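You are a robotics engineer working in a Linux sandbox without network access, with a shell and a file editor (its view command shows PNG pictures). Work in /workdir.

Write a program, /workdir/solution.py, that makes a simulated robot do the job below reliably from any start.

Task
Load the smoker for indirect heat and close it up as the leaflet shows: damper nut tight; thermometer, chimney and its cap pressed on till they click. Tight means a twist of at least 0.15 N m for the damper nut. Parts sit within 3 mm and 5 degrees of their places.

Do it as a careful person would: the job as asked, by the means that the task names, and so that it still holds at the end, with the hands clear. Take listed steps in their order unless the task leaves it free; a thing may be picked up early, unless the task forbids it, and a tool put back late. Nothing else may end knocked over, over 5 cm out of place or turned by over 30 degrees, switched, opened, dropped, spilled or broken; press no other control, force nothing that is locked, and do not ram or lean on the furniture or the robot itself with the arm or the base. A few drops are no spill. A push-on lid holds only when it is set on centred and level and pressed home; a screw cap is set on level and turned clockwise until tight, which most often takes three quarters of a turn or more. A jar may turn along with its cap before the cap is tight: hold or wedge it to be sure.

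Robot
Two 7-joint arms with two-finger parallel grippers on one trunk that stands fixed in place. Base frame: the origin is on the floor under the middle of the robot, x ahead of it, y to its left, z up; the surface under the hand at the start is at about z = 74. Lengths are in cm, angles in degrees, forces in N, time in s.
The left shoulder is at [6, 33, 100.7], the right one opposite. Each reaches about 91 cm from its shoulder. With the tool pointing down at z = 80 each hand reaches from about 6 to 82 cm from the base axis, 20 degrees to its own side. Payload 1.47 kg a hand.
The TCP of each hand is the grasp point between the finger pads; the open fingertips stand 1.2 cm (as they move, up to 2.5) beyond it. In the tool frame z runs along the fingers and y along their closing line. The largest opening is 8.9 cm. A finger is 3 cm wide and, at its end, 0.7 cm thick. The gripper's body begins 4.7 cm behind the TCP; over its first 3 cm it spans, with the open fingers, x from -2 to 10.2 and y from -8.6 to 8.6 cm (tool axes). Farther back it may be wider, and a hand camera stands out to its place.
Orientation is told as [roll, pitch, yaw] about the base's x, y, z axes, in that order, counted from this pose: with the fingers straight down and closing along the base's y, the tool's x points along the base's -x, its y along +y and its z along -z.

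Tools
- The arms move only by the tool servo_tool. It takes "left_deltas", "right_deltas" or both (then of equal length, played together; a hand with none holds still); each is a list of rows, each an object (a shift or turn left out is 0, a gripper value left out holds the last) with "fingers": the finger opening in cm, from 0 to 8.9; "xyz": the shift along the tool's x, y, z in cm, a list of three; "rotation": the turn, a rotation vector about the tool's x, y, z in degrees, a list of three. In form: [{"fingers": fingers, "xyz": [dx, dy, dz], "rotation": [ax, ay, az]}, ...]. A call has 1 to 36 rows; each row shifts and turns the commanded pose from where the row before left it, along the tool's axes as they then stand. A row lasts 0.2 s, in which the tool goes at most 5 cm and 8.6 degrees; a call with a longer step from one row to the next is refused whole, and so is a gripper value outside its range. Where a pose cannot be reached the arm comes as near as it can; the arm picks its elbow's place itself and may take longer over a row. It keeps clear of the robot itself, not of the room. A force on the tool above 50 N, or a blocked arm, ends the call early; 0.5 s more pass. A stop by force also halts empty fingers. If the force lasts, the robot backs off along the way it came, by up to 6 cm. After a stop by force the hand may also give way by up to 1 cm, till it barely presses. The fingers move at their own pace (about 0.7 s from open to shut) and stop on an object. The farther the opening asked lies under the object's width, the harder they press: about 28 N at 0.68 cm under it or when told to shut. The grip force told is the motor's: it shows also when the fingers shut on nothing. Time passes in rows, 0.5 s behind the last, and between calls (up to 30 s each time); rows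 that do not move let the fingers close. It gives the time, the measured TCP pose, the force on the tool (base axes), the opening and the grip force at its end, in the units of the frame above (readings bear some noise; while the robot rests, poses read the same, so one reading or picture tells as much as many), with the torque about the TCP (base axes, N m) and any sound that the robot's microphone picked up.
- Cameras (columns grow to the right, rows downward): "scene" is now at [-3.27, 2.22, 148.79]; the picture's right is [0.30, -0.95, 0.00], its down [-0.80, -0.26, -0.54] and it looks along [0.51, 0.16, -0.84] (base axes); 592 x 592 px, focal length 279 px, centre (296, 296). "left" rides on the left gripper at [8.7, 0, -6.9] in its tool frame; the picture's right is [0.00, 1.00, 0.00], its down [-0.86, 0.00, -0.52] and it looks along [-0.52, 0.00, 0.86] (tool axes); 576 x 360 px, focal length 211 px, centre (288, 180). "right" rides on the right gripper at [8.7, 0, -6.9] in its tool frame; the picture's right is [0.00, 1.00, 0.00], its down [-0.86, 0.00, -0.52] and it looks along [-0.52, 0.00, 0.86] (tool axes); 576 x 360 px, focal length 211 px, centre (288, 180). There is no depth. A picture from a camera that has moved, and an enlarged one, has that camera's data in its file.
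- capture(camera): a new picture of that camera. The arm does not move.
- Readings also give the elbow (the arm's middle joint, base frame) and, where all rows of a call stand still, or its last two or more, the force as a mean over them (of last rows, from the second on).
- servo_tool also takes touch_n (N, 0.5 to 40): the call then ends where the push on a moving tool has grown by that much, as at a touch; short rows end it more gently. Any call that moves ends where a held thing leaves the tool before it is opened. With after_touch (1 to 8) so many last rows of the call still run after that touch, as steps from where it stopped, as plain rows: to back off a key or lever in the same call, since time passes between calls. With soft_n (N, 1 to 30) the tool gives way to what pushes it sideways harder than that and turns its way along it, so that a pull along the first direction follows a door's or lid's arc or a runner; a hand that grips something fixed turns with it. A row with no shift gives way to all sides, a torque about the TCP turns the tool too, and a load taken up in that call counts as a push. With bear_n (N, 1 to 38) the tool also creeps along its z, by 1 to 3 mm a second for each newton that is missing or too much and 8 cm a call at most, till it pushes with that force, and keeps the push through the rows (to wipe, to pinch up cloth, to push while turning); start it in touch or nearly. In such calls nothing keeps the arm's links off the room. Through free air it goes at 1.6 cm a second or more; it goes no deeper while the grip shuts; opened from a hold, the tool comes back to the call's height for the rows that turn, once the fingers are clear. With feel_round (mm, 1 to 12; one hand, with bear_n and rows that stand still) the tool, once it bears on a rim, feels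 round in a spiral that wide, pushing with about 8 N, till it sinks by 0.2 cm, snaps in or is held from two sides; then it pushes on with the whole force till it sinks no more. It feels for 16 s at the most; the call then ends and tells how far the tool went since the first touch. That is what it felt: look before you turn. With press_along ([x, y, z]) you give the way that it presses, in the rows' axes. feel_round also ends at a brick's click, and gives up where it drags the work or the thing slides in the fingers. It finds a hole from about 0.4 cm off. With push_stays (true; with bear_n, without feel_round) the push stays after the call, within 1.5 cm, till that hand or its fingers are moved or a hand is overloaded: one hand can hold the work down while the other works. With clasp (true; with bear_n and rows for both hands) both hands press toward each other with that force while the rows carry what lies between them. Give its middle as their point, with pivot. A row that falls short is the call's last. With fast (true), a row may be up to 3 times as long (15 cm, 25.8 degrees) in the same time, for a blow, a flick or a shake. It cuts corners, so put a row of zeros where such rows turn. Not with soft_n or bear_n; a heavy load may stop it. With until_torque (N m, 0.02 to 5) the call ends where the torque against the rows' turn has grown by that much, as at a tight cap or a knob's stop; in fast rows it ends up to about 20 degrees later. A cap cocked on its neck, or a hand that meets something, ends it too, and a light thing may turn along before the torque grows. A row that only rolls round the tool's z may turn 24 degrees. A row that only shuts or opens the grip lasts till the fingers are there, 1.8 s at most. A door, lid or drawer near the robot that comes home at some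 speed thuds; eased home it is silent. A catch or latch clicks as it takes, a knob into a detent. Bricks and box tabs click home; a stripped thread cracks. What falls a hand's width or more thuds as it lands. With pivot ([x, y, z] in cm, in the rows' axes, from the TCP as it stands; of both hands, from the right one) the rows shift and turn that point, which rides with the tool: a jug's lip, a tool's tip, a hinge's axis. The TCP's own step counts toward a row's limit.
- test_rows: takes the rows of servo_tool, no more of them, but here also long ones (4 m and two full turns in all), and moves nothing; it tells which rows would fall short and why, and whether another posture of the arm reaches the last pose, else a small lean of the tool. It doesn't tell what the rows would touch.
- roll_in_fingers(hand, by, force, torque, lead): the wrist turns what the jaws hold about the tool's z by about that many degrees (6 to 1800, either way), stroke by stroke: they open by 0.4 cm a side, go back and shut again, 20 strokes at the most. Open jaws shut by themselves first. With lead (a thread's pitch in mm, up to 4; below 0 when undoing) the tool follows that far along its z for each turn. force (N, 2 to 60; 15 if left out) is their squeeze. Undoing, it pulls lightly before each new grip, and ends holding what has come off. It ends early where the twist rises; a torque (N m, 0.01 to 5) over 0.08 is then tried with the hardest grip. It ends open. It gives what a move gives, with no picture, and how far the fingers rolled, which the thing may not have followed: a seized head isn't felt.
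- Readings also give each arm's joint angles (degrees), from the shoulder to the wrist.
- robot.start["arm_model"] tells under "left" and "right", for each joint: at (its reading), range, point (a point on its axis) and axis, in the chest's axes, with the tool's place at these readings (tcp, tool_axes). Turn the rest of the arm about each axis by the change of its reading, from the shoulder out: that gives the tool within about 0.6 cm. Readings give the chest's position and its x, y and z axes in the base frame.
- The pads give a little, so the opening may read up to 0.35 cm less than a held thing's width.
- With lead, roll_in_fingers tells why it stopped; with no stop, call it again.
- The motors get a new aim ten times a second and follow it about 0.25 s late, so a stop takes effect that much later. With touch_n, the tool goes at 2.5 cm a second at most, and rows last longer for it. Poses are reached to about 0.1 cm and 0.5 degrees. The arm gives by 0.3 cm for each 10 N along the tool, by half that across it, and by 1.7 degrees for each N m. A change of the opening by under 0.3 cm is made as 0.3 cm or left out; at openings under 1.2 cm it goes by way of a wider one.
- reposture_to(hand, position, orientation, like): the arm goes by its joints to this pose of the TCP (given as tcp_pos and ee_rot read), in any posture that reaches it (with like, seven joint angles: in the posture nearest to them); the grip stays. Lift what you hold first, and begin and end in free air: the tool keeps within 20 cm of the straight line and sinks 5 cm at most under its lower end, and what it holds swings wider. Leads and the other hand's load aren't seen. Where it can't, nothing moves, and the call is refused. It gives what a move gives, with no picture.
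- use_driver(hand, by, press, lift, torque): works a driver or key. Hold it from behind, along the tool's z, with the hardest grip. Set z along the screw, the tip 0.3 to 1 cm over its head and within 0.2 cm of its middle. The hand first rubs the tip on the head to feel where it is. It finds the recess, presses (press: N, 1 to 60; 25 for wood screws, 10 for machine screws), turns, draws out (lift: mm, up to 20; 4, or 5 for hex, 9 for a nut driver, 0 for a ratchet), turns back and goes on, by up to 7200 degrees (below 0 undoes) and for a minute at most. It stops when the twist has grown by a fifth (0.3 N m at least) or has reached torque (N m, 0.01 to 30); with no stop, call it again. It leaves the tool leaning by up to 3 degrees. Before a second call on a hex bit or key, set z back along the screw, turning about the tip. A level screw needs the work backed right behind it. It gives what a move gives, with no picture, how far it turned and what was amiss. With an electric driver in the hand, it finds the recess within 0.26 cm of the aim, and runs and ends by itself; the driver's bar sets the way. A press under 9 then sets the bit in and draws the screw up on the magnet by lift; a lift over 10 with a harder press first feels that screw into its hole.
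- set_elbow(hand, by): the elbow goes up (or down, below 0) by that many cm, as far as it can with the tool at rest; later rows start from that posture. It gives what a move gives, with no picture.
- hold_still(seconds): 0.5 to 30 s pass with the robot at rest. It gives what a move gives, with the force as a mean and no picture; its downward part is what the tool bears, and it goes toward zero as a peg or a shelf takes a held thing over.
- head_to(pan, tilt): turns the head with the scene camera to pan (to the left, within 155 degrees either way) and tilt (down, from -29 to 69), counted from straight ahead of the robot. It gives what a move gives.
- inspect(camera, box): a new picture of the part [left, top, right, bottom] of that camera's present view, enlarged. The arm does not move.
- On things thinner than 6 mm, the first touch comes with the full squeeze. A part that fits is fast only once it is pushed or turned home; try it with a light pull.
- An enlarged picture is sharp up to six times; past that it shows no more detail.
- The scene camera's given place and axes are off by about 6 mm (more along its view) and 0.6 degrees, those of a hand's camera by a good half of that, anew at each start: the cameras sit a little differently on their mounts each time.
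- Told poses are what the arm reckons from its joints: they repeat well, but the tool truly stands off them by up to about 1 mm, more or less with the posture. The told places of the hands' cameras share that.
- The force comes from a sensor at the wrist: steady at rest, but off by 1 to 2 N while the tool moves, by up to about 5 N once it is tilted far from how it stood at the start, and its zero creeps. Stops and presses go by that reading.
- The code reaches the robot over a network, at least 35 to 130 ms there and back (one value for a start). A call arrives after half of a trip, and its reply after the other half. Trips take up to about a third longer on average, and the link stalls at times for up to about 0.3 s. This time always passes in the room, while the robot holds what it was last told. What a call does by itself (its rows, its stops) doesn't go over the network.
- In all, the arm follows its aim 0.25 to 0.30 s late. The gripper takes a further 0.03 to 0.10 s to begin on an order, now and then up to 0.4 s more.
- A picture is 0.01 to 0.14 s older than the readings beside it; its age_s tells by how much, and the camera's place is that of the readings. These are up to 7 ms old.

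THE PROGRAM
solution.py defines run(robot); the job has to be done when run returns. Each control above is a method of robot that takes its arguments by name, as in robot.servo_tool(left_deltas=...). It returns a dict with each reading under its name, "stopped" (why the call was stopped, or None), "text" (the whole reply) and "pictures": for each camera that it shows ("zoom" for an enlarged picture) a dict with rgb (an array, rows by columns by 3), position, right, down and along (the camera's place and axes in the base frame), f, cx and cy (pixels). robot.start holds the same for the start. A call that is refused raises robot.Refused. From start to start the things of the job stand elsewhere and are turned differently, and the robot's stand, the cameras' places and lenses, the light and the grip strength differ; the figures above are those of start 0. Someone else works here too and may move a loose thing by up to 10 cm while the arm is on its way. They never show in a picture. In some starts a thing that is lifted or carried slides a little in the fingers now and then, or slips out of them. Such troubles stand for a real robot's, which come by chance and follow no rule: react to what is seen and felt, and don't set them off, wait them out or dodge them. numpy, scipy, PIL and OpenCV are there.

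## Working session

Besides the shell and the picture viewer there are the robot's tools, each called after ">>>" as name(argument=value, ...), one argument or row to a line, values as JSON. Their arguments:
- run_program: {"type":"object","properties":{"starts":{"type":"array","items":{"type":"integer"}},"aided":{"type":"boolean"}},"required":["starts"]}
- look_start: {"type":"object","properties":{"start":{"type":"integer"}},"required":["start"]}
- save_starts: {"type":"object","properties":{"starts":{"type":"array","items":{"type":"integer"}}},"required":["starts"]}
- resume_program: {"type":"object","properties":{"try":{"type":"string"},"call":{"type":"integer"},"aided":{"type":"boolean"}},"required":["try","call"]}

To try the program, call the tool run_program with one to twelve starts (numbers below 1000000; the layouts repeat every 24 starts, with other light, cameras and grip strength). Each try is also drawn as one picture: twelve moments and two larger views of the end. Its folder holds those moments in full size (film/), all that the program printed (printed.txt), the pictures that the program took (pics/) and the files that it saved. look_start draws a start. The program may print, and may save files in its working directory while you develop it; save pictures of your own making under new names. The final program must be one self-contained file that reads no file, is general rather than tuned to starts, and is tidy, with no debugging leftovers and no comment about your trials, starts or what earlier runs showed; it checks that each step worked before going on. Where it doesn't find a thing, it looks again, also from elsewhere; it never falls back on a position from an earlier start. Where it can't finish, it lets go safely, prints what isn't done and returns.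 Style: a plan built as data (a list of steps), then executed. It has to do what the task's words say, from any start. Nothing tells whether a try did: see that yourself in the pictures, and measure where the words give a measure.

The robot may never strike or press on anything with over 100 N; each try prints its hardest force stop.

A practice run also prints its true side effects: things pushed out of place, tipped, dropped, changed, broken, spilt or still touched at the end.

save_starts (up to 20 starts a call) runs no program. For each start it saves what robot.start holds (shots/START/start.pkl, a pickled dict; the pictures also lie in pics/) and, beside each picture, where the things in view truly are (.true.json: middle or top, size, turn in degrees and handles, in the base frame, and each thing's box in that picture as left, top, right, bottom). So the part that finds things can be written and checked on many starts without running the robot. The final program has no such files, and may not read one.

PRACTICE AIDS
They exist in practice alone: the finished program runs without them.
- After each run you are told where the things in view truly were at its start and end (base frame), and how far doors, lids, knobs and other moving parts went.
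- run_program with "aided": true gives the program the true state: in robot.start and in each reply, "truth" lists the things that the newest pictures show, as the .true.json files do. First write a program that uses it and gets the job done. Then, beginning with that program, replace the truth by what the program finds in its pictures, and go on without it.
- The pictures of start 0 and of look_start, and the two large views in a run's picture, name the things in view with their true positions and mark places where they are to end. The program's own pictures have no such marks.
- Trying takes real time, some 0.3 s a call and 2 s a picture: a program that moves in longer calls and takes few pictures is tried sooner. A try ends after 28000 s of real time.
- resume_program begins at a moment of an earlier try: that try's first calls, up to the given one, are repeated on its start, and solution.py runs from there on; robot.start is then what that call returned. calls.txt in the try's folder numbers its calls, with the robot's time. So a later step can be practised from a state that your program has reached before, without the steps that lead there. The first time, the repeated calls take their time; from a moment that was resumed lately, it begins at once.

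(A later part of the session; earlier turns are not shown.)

```bash
cd /workdir; cat src/70_job*; cat dev/hook.py dev/e1.py dev/build.py
```

```text
# --------------------------------------------------------------------------------------------- job

class Step(NamedTuple):
    part: Kind
    onto: Kind
    place: tuple                  # of the part's origin, in the frame of what it goes onto
    seat: Callable                # how it is brought home
    entry: float = 0              # the height over its place at which it has to fit in
    max_tilt: float = 35          # of the tool while it does that
    detour: tuple = (0, 0)        # how far aside it comes down to that height
    peek: float = 0               # how far aside a big part waits while the camera looks past it


IN_HAND, SLID = (0.4, 0.05, 0.5, 1, 8, 1), (1, 0.2, 1, 4, 25, 4)
IN_PLACE = (0.4, 0.4, 0.001, 0.01, 0.01, 4)
NUDGES = [(0, 0), (0, 0.14), (0, -0.14), (0.22, 0), (-0.22, 0), (0, 0.28), (0, -0.28),
          *product((0.25, -0.25), (0.2, -0.2)), (0, 0.07), (0, -0.07), (0, 0.42), (0, -0.42), (0.42, 0), (-0.42, 0)]
ATTEMPTS = 6


class Job:
    """Works through a plan."""

    def __init__(self, robot, plan):
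        self.plan, self.scene = plan, Scene(robot, [FIREBOX, BOARD] + [step.part for step in plan])
        self.placed = {}          # the thing that each finished step has put in its place

    # Planning.

    def options(self, parts, goals, max_tilt):
        scene = self.scene
        found = [way for part in parts for way in transfers(scene.arms, part, goals, scene.things, max_tilt)]
        return sorted(found, key=lambda transfer: transfer.cost + 0.3 * scene.parked(transfer.arm))

    def choose(self, parts, goals, max_tilt):
        """The best transfer of one of the parts to one of the goals that an arm can follow, or None."""
        scene, refused = self.scene, []
        for transfer in self.options(parts, goals, max_tilt):
            arm, part = transfer.arm, transfer.part
            pick, place = transfer.origin @ transfer.grip, raised(transfer.goal @ transfer.carry, transfer.drop)
            if any(arm is other and max(gap(pick, a)[1], gap(place, b)[1]) < 14 for other, a, b in refused):
                continue
            scene.make_way(arm)
            above_pick, above_place = scene.hover_over(arm, pick, 7), scene.hover_over(arm, place, 7)
            there = route(arm, scene.relief(), arm.pose, above_pick, transfer.opening)
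            onward = there and route(arm, scene.relief(part), above_pick, above_place, transfer.hold.width,
                                     apply(inverse(transfer.carry), part.kind.shape.surface))
            if onward and arm.can_follow([*there, pick]) and arm.can_follow([*there, *onward, place]):
                return transfer
            refused.append((arm, pick, place))
            if len(refused) == 20:
                break
        return None

    def free_spots(self, part):
        """Free places on the bench that lie well apart, those in easy reach of both arms first."""
        bench, relief = self.scene.bench, self.scene.relief(part)
        radius = length((part.kind.shape.corners - part.kind.shape.middle)[:, :2]).max()
        spots = np.array([bench.pose @ frame(x, y) for x, y in product(range(-30, 18, 2), range(-46, 47, 2))
                          if abs(x) + radius < 31 and abs(y) + radius < 47])
        room = np.vstack([circle(r, 0.1) for r in np.arange(0.5, radius + 2)])
        spots = spots[relief.lift(spots, room, 1) <= 0]
        costs = length(spots[:, :2, 3] - (40, 0)) + 3 * relief.lift(spots, circle(radius + 5, 0), 2)
        chosen = []
        for spot in spots[np.argsort(costs)]:
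            if all(gap(spot, other)[0] > 9 for other in chosen):
                chosen.append(spot)
        return chosen

    def staging(self, part, goal, max_tilt):
        """A transfer that sets a part down where and how it can be gripped for its goal."""
        kind, others = part.kind, self.scene.besides(part)
        for spot, rest in product(self.free_spots(part)[:6], kind.rests):
            yaws = (0,) if kind.fold == 0 and not tilt_of(rest) else range(0, 360 // (kind.fold or 1), 45)
            trials = [Thing(kind, spot @ frame(yaw=yaw) @ rest) for yaw in yaws]
            if self.options([part], [trial.pose for trial in trials], 70):
                useful = [t.pose for t in trials if transfers(self.scene.arms, t, [goal], [*others, t], max_tilt)]
                transfer = useful and self.choose([part], useful, 70)
                if transfer:
                    return transfer
        raise Setback(f"there is no way to grip the {kind.name}")

    # Handling.

    def pick(self, transfer):
        scene, arm, part, hold = self.scene, transfer.arm, transfer.part, transfer.hold
        scene.go(arm, scene.hover_over(arm, part.pose @ transfer.grip, 7), transfer.opening)
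        for height in (HEAD_ROOM, 0):
            if not scene.refit(part, [arm.look_at(part)], reach=0.6):
                scene.look_for(part)
                raise Setback(f"the {part.kind.name} is not where it was")
            scene.relocate(part, nearest_turn(part.kind, part.pose, transfer.origin))
            target = raised(part.pose @ transfer.grip, height)
            arm.align(raised(target, arm.pose[2, 3] - target[2, 3]))
            if arm.feel_to(target, 4) > 0.3:
                arm.move(scene.hover_over(arm, arm.pose, 5), step=2)
                scene.look_for(part)
                raise Setback(f"the fingers met something on their way to the {part.kind.name}")
        arm.align(target)
        arm.set_fingers(hold.width - hold.squeeze)
        if not arm.grips() or abs(arm.opening - hold.width) > 0.4:
            arm.set_fingers(transfer.opening)
            arm.move(scene.hover_over(arm, arm.pose, 6), step=2)
            scene.look_for(part)
            raise Setback(f"the fingers did not close on the {part.kind.name} as they should")
        slack = (inverse(arm.pose) @ part.pose - inverse(transfer.grip))[:3, 3]
        arm.take(part, frame(slack[0], 0, slack[2]) @ inverse(transfer.carry))
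        if np.allclose(transfer.grip, transfer.carry):
            part.trace = trace_of(part, arm.look_at(part), scene.things)
        arm.move(raised(arm.pose, 1), step=0.5)
        arm.move(scene.hover_over(arm, raised(arm.pose, -1), 4), step=1.5)
        self.check_load(arm, arm.look_at(part))

    def check_load(self, arm, view):
        """Finds out whether the part has slid in the fingers, and how far."""
        part, others = arm.load, self.scene.besides(arm.load)
        before = support_of(part, visible_edges(part, [view], others))
        for trace, spread, reach in ((part.trace, IN_HAND, 0.9), (None, SLID, 1.8)):
            trial = Thing(part.kind, part.pose, trace=trace)
            fit([trial], [view], others, spread, reach, view.tool[:3, :3])
            if trial.support > max(before + CLEARLY, 0.5):
                arm.take(part, inverse(view.tool) @ nearest_turn(part.kind, trial.pose, part.pose))
            if max(trial.support, before) > 0.5:
                break
        part.trace = trace_of(part, view, others)

    def bring(self, step, base, transfer):
        """Carries the part in hand to just over its place."""
        scene, arm, landing = self.scene, transfer.arm, Landing(self, step, base, transfer)
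        lowest = landing.tool(transfer.drop, step.detour)
        above = scene.hover_over(arm, lowest, max(scene.relief().lift(lowest[None], arm.load_points, 1)[0] + 1.5, 5))
        scene.go(arm, above @ frame(-step.peek))
        landing.sight()
        arm.align(landing.tool(above[2, 3] - landing.tool()[2, 3], step.detour))
        return landing

    def let_go(self, arm):
        arm.release()
        arm.set_fingers(release_opening(arm.opening))
        arm.move(raised(arm.pose, 2), step=0.7)
        arm.move(self.scene.hover_over(arm, raised(arm.pose, -2), 8), step=2)

    def set_aside(self, transfer):
        """Sets the part in hand down at the transfer's goal, as a loose thing."""
        arm, part = transfer.arm, transfer.part
        landing = self.bring(Step(part.kind, BENCH, (), set_down), self.scene.bench, transfer)
        landing.lower(transfer.drop or -0.5)
        self.let_go(arm)
        part.pose = transfer.goal
        if not self.scene.refit(part, [arm.look_at(part)]):
            self.scene.look_for(part)

    # Checking.

    def offset(self, step, part):
        """How far and by what angle a part is off its place."""
        goal = nearest_turn(part.kind, part.base.pose @ frame(*step.place), part.pose)
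        return length(apply(goal, part.kind.shape.middle) - part.middle), gap(goal, part.pose)[1]

    def verify(self, step, part, views):
        """Makes sure that a part sits in its place, from more sides if the views leave a doubt."""
        scene = self.scene
        scene.relocate(part, nearest_turn(part.kind, part.base.pose @ frame(*step.place), part.pose))
        part.views = ()
        seen = scene.refit(part, views, IN_PLACE, 0.4)
        distance, angle = self.offset(step, part)
        if not seen or part.support < 0.5 or distance > 0.17 or angle > 3:
            views = views + scene.look_round(part.middle, part.kind.shape.radius + 2, 2)
            part.views = ()
            seen = scene.refit(part, views, ANY_WAY)
            distance, angle = self.offset(step, part)
        print(f"{part.kind.name}: {10 * distance:.1f} mm and {angle:.1f} degrees off its place")
        if not seen:
            scene.look_for(part)
            raise Setback(f"the {part.kind.name} is not in its place")
        if distance > 0.4 or angle > 6:
            part.base = None
            raise Setback(f"the {part.kind.name} is off its place")

    # The steps.

    def attempt(self, step):
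        scene = self.scene
        base = scene.find([thing for thing in scene.inventory if thing.kind is step.onto])[0]
        parts = scene.find([t for t in scene.inventory if t.kind is step.part and t not in self.placed.values()])
        if step.part not in (BRIQUETTE, STICK):
            scene.examine(parts[0])
        goal = base.pose @ frame(*step.place)
        transfer = self.choose(parts, [goal], step.max_tilt)
        if not transfer:
            transfer = self.staging(parts[0], goal, step.max_tilt)
            with self.holding(transfer):
                self.set_aside(transfer)
            return
        with self.holding(transfer):
            step.seat(self.bring(step, base, transfer))
            self.let_go(transfer.arm)
        transfer.part.base = base
        self.verify(step, transfer.part, [transfer.arm.look_at(transfer.part)])
        self.placed[step] = transfer.part

    @contextmanager
    def holding(self, transfer):
        """Picks the part up. After a setback it is put back, or looked for if it has left the fingers."""
        arm, part = transfer.arm, transfer.part
        try:
            self.pick(transfer)
            yield
        except Setback:
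            if arm.load and arm.grips():
                with suppress(Lost):
                    arm.move(self.scene.hover_over(arm, arm.pose, max(transfer.goal[2, 3] + 8 - part.pose[2, 3], 3)), step=1.5)
                    self.set_aside(transfer._replace(goal=transfer.origin, drop=0))
            if arm.load:
                self.let_go(arm)
                self.scene.look_for(part)
            raise

    def work(self):
        self.scene.survey()
        for step in self.plan:
            self.carry_out(step)

    def carry_out(self, step):
        for _ in range(ATTEMPTS):
            try:
                self.attempt(step)
            except Setback as setback:
                print(f"{step.part.name}: {setback}")
            if step in self.placed:
                return
        raise Setback(f"the {step.part.name} could not be put in its place")


class Landing:
    """The last stretch of a carried part's way to its place."""

    def __init__(self, job, step, base, transfer):
        self.job, self.step, self.base, self.transfer = job, step, base, transfer
        self.arm, self.part = transfer.arm, transfer.part
        self.seat = inverse(base.pose) @ transfer.goal

    def tool(self, height=0.0, aside=(0, 0)):
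        """The tool's pose when the part is at a height over its place, and aside from it along the base's axes."""
        goal = self.base.pose @ frame(*aside) @ self.seat
        if self.part.kind.fold == 0:
            goal = nearest_turn(self.part.kind, goal, goal @ self.transfer.carry @ self.arm.load_pose)
        return raised(goal @ inverse(self.arm.load_pose), height)

    @property
    def height(self):
        """How high the part is over its place."""
        return self.arm.pose[2, 3] - self.tool()[2, 3]

    def sight(self):
        """Looks at the part in hand and at what it goes onto, in one view."""
        scene, part = self.job.scene, self.part
        near = np.vstack([apply(part.pose, part.kind.shape.hull), part.middle + block(-6, 6, -6, 6, -5, -5)])
        view = self.arm.look(near if part.kind.small else None)
        self.job.check_load(self.arm, view)
        shown = [thing for thing in self.base.stack if thing is not scene.bench and scene.shows([view], thing)]
        if shown and not any([scene.refit(thing, [view], IN_PLACE, 0.4, keep=False) for thing in shown]):
            raise Setback(f"the {self.base.kind.name} is not where it was")

    def lower(self, height, aside=(0, 0), step=0.16):
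        """Lowers the part to a height over its place, or till it touches. Tells whether it got there."""
        self.arm.align(self.tool(self.height, aside))
        if self.height > height:
            self.arm.feel_to(self.tool(height, aside), 3, step)
        return self.height < max(height, 0) + 0.3

    def approach(self, over):
        """Comes down to just over the height at which the part has to fit in, for a last, close look."""
        height = max(self.step.entry + over, self.transfer.drop)
        if self.height > height + 1 and self.lower(height, self.step.detour, 0.4) and not self.step.peek:
            self.sight()


def set_down(landing):
    """Lowers the part till it rests, shifting it a little where it catches on an edge."""
    landing.approach(0.6)
    for nudge in NUDGES:
        if landing.lower(landing.transfer.drop or -0.3, nudge):
            return
        landing.arm.move(raised(landing.arm.pose, 0.6), step=0.6)
        landing.job.check_load(landing.arm, landing.arm.look_at(landing.part))
    raise Setback(f"the {landing.part.kind.name} does not go down")


def slip_on(landing):
    """Lowers the part onto a pin or into a hole, feeling round for the way where it catches."""
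    arm, entry, depth = landing.arm, landing.step.entry, landing.transfer.drop or -0.3
    landing.approach(0.8)
    for _ in range(3):
        if landing.lower(depth):
            return
        arm.bear_down(6, feel=4)
        if landing.height < entry - 0.3:
            arm.feel_to(raised(arm.pose, depth - landing.height), 3, 0.16)
            if landing.height < landing.transfer.drop + 0.3:
                return
        arm.move(landing.tool(entry + 0.8), step=0.5)
        landing.sight()
    raise Setback(f"the {landing.part.kind.name} does not go down")


def thread_on(landing):
    raise NotImplementedError


def press_on(landing):
    raise NotImplementedError


PLAN = [
    Step(BASKET, FIREBOX, (-7.2, 0, 2.9), set_down, 6.9),
    *(Step(BRIQUETTE, BASKET, (x, y, 0.4), set_down, 1.3)
      for x, y in ((-2.62, 0), (2.62, 0), (-2.62, 5.03), (-2.62, -5.03), (2.62, 5.03), (2.62, -5.03))),
    *(Step(STICK, BASKET, (x, 0, 3.2), set_down) for x in (-2.62, 2.62)),
    Step(PAN, FIREBOX, (7.2, 0, 2.9), set_down, 6.9),
    Step(BAFFLE, FIREBOX, (0, 0, 2.9), set_down, 6.9),
    Step(CUP, FIREBOX, (16.33, 0, 4.25), slip_on, 2.35, detour=(0.7, 0)),
    Step(GRATE, FIREBOX, (0, 0, 9.8), set_down, 2.5),
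    Step(MEAT, FIREBOX, (7.2, 0, 10.27), set_down),
    Step(LID, FIREBOX, (0, 0, 11.5), set_down, 0.8, peek=4),
    Step(DAMPER, LID, (-7.5, 0, 6.2), slip_on, 2.1),
    Step(NUT, LID, (-7.5, 0, 7.0), thread_on, 1.3, max_tilt=1),
    Step(THERMOMETER, LID, (6.6, -4.2, 6.2), press_on, 2.0),
    Step(PIPE, LID, (8.8, 4, 6.2), press_on, 1.3, max_tilt=50),
    Step(CAP, LID, (8.8, 4, 6.2 + PIPE_LENGTH - 0.96), press_on, 1.0),
]


def run(robot):
    Job(robot, PLAN).work()
# ---- dev hook (never in the final file)
import sys, pickle, time, traceback, os
np.set_printoptions(precision=2,suppress=True,linewidth=200)
NAMES={'smoker firebox':FIREBOX,'charcoal basket':BASKET,'charcoal briquette':BRIQUETTE,'hickory stick':STICK,'heat baffle':BAFFLE,'drip pan':PAN,'cooking grate':GRATE,'peppered brisket piece':MEAT,'smoker lid':LID,'vent damper':DAMPER,'grease cup':CUP,'damper nut':NUT,'lid thermometer':THERMOMETER,'chimney pipe':PIPE,'chimney cap':CAP,'fittings board':BOARD}
class Dev: n=0; v=0; job=None; truth=None; depth=0; t=0
LAST={}
def watch():
    held=[a.load.kind for a in Dev.job.arms if a.load] if Dev.job else []
    for x in Dev.truth:
        k=NAMES.get(x['name']); c=np.array(x['centre']); old=LAST.setdefault(x['name'],[]); most={BRIQUETTE:6,STICK:2}.get(k,1)
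        if not k: continue
        d=[length(c-o) for o in old]
        if k in held or Dev.job and any(t.kind is k and t.base and length(t.middle-c)<1.5 for t in Dev.job.things) and len(old)==most==1 and min(d)>3: LAST[x['name']]=[]
        elif len(old)<most and min(d,default=9)>1: old.append(c)
        elif d and min(d)>0.35:
            seen=[np.array(y['centre']) for y in Dev.truth if y['name']==x['name']]
            i=min(range(len(old)),key=lambda i:d[i]+99*any(length(old[i]-q)<.35 for q in seen))
            print(f"  TRUTH moved {x['name']} {old[i]} -> {c} tilt {x['tilt']} call {Dev.n}"); old[i]=c
class Spy:
    def __init__(s,r): s._r=r; s.start=r.start; s.Refused=r.Refused
    def __getattr__(s,name):
        f=getattr(s._r,name)
        def g(**k):
            r=f(**k); Dev.n+=1; Dev.t=r.get('time_s',Dev.t)
            if r.get('truth'):
                Dev.truth=r['truth']; watch()
            if name=='test_rows':
                if 'short' in r['text']: print('   test:',r['text'][:260])
            elif name not in('capture','inspect'):
                h=k.get('hand') or ('left' if 'left_deltas' in k else 'right'); rows=k.get(h+'_deltas',[])
                opt={a:(np.round(b,2).tolist() if a=='press_along' else b) for a,b in k.items() if not a.endswith('deltas') and a not in('hand','press_along')}
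                ex=[l for l in r['text'].split('\n') if not l.startswith(('left_','right_','chest','head','time_s','stopped','stops so','truth')) and 'joints allow' not in l]
                st=(r['stopped'] or '').replace('the force on the tool changed by as much as was asked; the commanded pose now lies on the row\'s line, as far along as the tool got','TOUCH').replace('stopped in ','')
                print(f"   c{Dev.n} {Dev.t:.0f}s {h[0]} {name if name!='servo_tool' else len(rows)} {opt or ''} p{r[h+'_tcp_pos']} r{r[h+'_ee_rot']} F{r[h+'_contact_force']} T{r[h+'_ft_torque']} w{r[h+'_grip_width']} g{r[h+'_gripper_force']} J{np.round(r[h+'_joint angles']).astype(int).tolist()} e{r[h+'_elbow'][2]:.0f} {st} {ex or ''}".replace(', ',','))
            return r
        return g
_View=View.__init__
def vinit(s,picture,camera,opening):
    _View(s,picture,camera,opening); Dev.v+=1; s.id=Dev.v; s.path=os.path.abspath(f'v{Dev.v:03d}.pkl')
    j=Dev.job; hand=[a.name for a in j.arms if a.camera is camera][0]
    pickle.dump(dict(picture={k:(cv2.imencode('.png',v)[1] if k=='rgb' else v) for k,v in picture.items()},hand=hand,shift=camera.shift,offset=camera.offset,opening=opening,things=[(t.kind.name,t.pose) for t in j.things],truth=Dev.truth,call=Dev.n),open(f'v{Dev.v:03d}.pkl','wb'))
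View.__init__=vinit
def truth_of(t):
    c=[x for x in Dev.truth or [] if NAMES.get(x['name']) is t.kind]
    if not c: return ''
    x=min(c,key=lambda x:length(np.array(x['centre'])-t.middle)); m=t.middle-([0,0,1.25] if t.kind is FIREBOX else 0)
    return f" | truth d{m-np.array(x['centre'])} yaw {x['yaw']} tilt {x['tilt']}"
_fit=fit
def fit(things,views,*a,**k):
    if Dev.depth or len(things)!=1 or not views: return _fit(things,views,*a,**k)
    t=things[0]; m0=t.middle; p0=t.pose; _fit(things,views,*a,**k)
    print(f"  fit v{','.join(str(v.id) for v in views)} {t.kind.name} sup {t.support:.2f} at{t.middle} yaw {yaw_of(t.pose):.1f} tilt {tilt_of(t.pose):.1f} d{t.middle-m0} r{motion_of(t.pose@inverse(p0))[3:].round(1)}{truth_of(t)}")
    with open('fits.pkl','ab') as f: pickle.dump(([v.id for v in views],t.kind.name,p0,t.pose,t.support),f)
def quiet(name,after):
    f=globals()[name]
    def g(*a,**k):
        Dev.depth+=1; t0=time.process_time()
        try: r=f(*a,**k)
        finally: Dev.depth-=1
        after(r,a,time.process_time()-t0); return r
    globals()[name]=g
def tell(t): return f"{t.kind.name} {t.middle} yaw {yaw_of(t.pose):.0f} tilt {tilt_of(t.pose):.0f} sup {t.support:.2f}"
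quiet('search',lambda r,a,dt:print(f'  search {len(a[0])} least {a[-1]} {dt:.1f}s:','; '.join(tell(t) for t in r)))
def pf(r,a,dt):
    print(f'  freely v{[v.id for v in a[1]]} {dt:.1f}s',tell(a[0]),truth_of(a[0]))
    with open('fits.pkl','ab') as f: pickle.dump(([v.id for v in a[1]],a[0].kind.name,a[0].pose,a[0].pose,a[0].support),f)
quiet('pose_freely',pf)
_choose=Job.choose
def choose(s,parts,goals,mt):
    t0=time.process_time(); r=_choose(s,parts,goals,mt); part=r.part if r else parts[0]
    print(f'  choose {time.process_time()-t0:.1f}s',tell(part),r and f"{r.arm.name} cost {r.cost:.2f} open {r.opening:.1f} drop {r.drop:.2f} tilts {tilt_of(part.pose@r.grip@DOWN):.0f}/{tilt_of(r.goal@r.carry@DOWN):.0f} tip{apply(r.grip,[0,0,fingertip(r.hold.width)])} to {r.goal[:3,3]}"); return r
_check=Job.check_load
def check(s,arm,view):
    t=arm.load; m=t.kind.shape.middle; p0=arm.load_pose; Dev.depth+=1; b=support_of(t,visible_edges(t,[view],s.scene.things))
    try: _check(s,arm,view)
    finally: Dev.depth-=1
    c=[x for x in Dev.truth or [] if NAMES.get(x['name']) is t.kind]; tr=''
    if c:
        x=min(c,key=lambda x:length(np.array(x['centre'])-t.middle)); tr=f" | true{apply(inverse(view.tool),x['centre'])} tilt {x['tilt']} (est {tilt_of(t.pose):.0f})"
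    print(f"  load v{view.id} {t.kind.name} at{apply(arm.load_pose,m)} s{b:.2f} {f'SLID d{apply(arm.load_pose,m)-apply(p0,m)} r{motion_of(arm.load_pose@inverse(p0))[3:].round(1)}' if p0 is not arm.load_pose else ''}{tr}")
Job.check_load=check
Job.choose=choose
_refit=Scene.refit
def refit(s,t,views,*a,**k):
    m0=t.middle; Dev.depth+=1
    try: r=_refit(s,t,views,*a,**k)
    finally: Dev.depth-=1
    print(f"  refit v{','.join(str(v.id) for v in views)} {t.kind.name} {'' if r else 'GONE '}s{t.support:.2f} n{len(t.views)} at{t.middle} yaw {yaw_of(t.pose):.1f} tilt {tilt_of(t.pose):.1f} d{t.middle-m0}{truth_of(t)}"); return r
Scene.refit=refit
_init=Job.__init__
def init(s,*a): _init(s,*a); Dev.job=s.scene; Dev.J=s
Job.__init__=init
def state(job):
    I=job.scene.inventory
    return dict(things=[(t.kind.name,t.pose,t.support,I.index(t.base) if t.base else None,t.found,[getattr(v,'path',None) for v in t.views]) for t in I],cams=[(a.camera.shift,a.camera.offset,a.camera.certainty) for a in job.scene.arms],placed={PLAN.index(s):I.index(t) for s,t in job.placed.items()},call=Dev.n,v=Dev.v)
_attempt=Job.attempt
def attempt(s,step):
    i=PLAN.index(step); Dev.tries[i]=Dev.tries.get(i,0)+1
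    print(f'== step {i} {step.part.name} call {Dev.n} t {Dev.t} real {time.time()-Dev.t0:.0f}'); pickle.dump(state(s),open(f"state{i}{'' if Dev.tries[i]==1 else '_%d'%Dev.tries[i]}.pkl",'wb'))
    return _attempt(s,step)
Job.attempt=attempt; Dev.tries={}
_verify=Job.verify
def verify(s,step,part,views):
    try: return _verify(s,step,part,views)
    finally:
        c=[x for x in Dev.truth or [] if NAMES.get(x['name']) is part.kind]; b=[x for x in Dev.truth or [] if NAMES.get(x['name']) is step.onto]
        if c and b:
            x=min(c,key=lambda x:length(np.array(x['centre'])-part.middle)); B=[t for t in s.scene.inventory if t.kind is step.onto][0]
            P=nearest_turn(B.kind,frame(*b[0]['centre'][:2],b[0]['foot_top_z'][0],b[0]['yaw']),B.pose)@frame(-B.kind.shape.middle[0])
            d=apply(inverse(P),x['centre'])-step.place-[0,0,x['size'][2]/2]
            print(f"  TRUE offset {part.kind.name} {d} yaw {(x['yaw']-b[0]['yaw']+45)%90-45:.0f} tilt {x['tilt']}")
Job.verify=verify
def restore(robot,path):
    st=pickle.load(open(path,'rb'))
    s0=pickle.load(open(os.path.dirname(path)+'/start0.pkl','rb')); pickle.dump(s0,open('start0.pkl','wb'))
    now=robot._r.hold_still(seconds=.5); robot.start={**s0,**{k:v for k,v in now.items() if k!='pictures'}}
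    job=Job(robot,PLAN); sc=job.scene; I=sc.inventory; seen={}
    for a,c in zip(sc.arms,st['cams']): a.camera.shift,a.camera.offset,a.camera.certainty=c
    def view(p):
        if p not in seen:
            d=pickle.load(open(p,'rb')); d['picture']['rgb']=cv2.imdecode(d['picture']['rgb'],1); v=seen[p]=View.__new__(View); _View(v,d['picture'],sc.arms[d['hand']=='right'].camera,d['opening']); v.id=-int(p[-7:-4]); v.path=p
        return seen[p]
    for t,x in zip(I,st['things']): t.pose,t.support,t.base,t.found,t.views=x[1],x[2],None if x[3] is None else I[x[3]],x[4],[view(p) for p in x[5]]
    job.placed={PLAN[i]:I[j] for i,j in st['placed'].items()}
    Dev.n=st['call']+1; return job
_run=run
def run(robot):
    sys.stdout=open('log.txt','w',buffering=1); Dev.t0=time.time(); robot=Spy(robot)
    if 'arm_model' in robot.start: pickle.dump({k:({h:{a:b for a,b in p.items() if a!='rgb'} for h,p in v.items()} if k=='pictures' else v) for k,v in robot.start.items()},open('start0.pkl','wb'))
    try: globals().get('experiment',_run)(robot)
    except Exception: traceback.print_exc(file=sys.stdout)
    print('END calls',Dev.n,'t',Dev.t,'real',round(time.time()-Dev.t0))
ATTEMPTS=4
def experiment(robot):
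    job=Job(robot,PLAN); job.scene.survey()
    for s in PLAN[:16]: job.carry_out(s)
    pickle.dump(state(job),open('state16.pkl','wb')); print('call',Dev.n)
import glob,sys
files=sorted(glob.glob('/workdir/src/[0-9]*.py'))
src='\n\n'.join(open(f).read().rstrip('\n')+'\n' for f in files)
open('/workdir/dev/sol.py','w').write(src)
if len(sys.argv)>1:
    extra=''.join('\n\n'+open(f).read() for f in sys.argv[1:] if f!='final')
    open('/workdir/solution.py','w').write(src+extra)
print(src.count('\n'),'lines')
```

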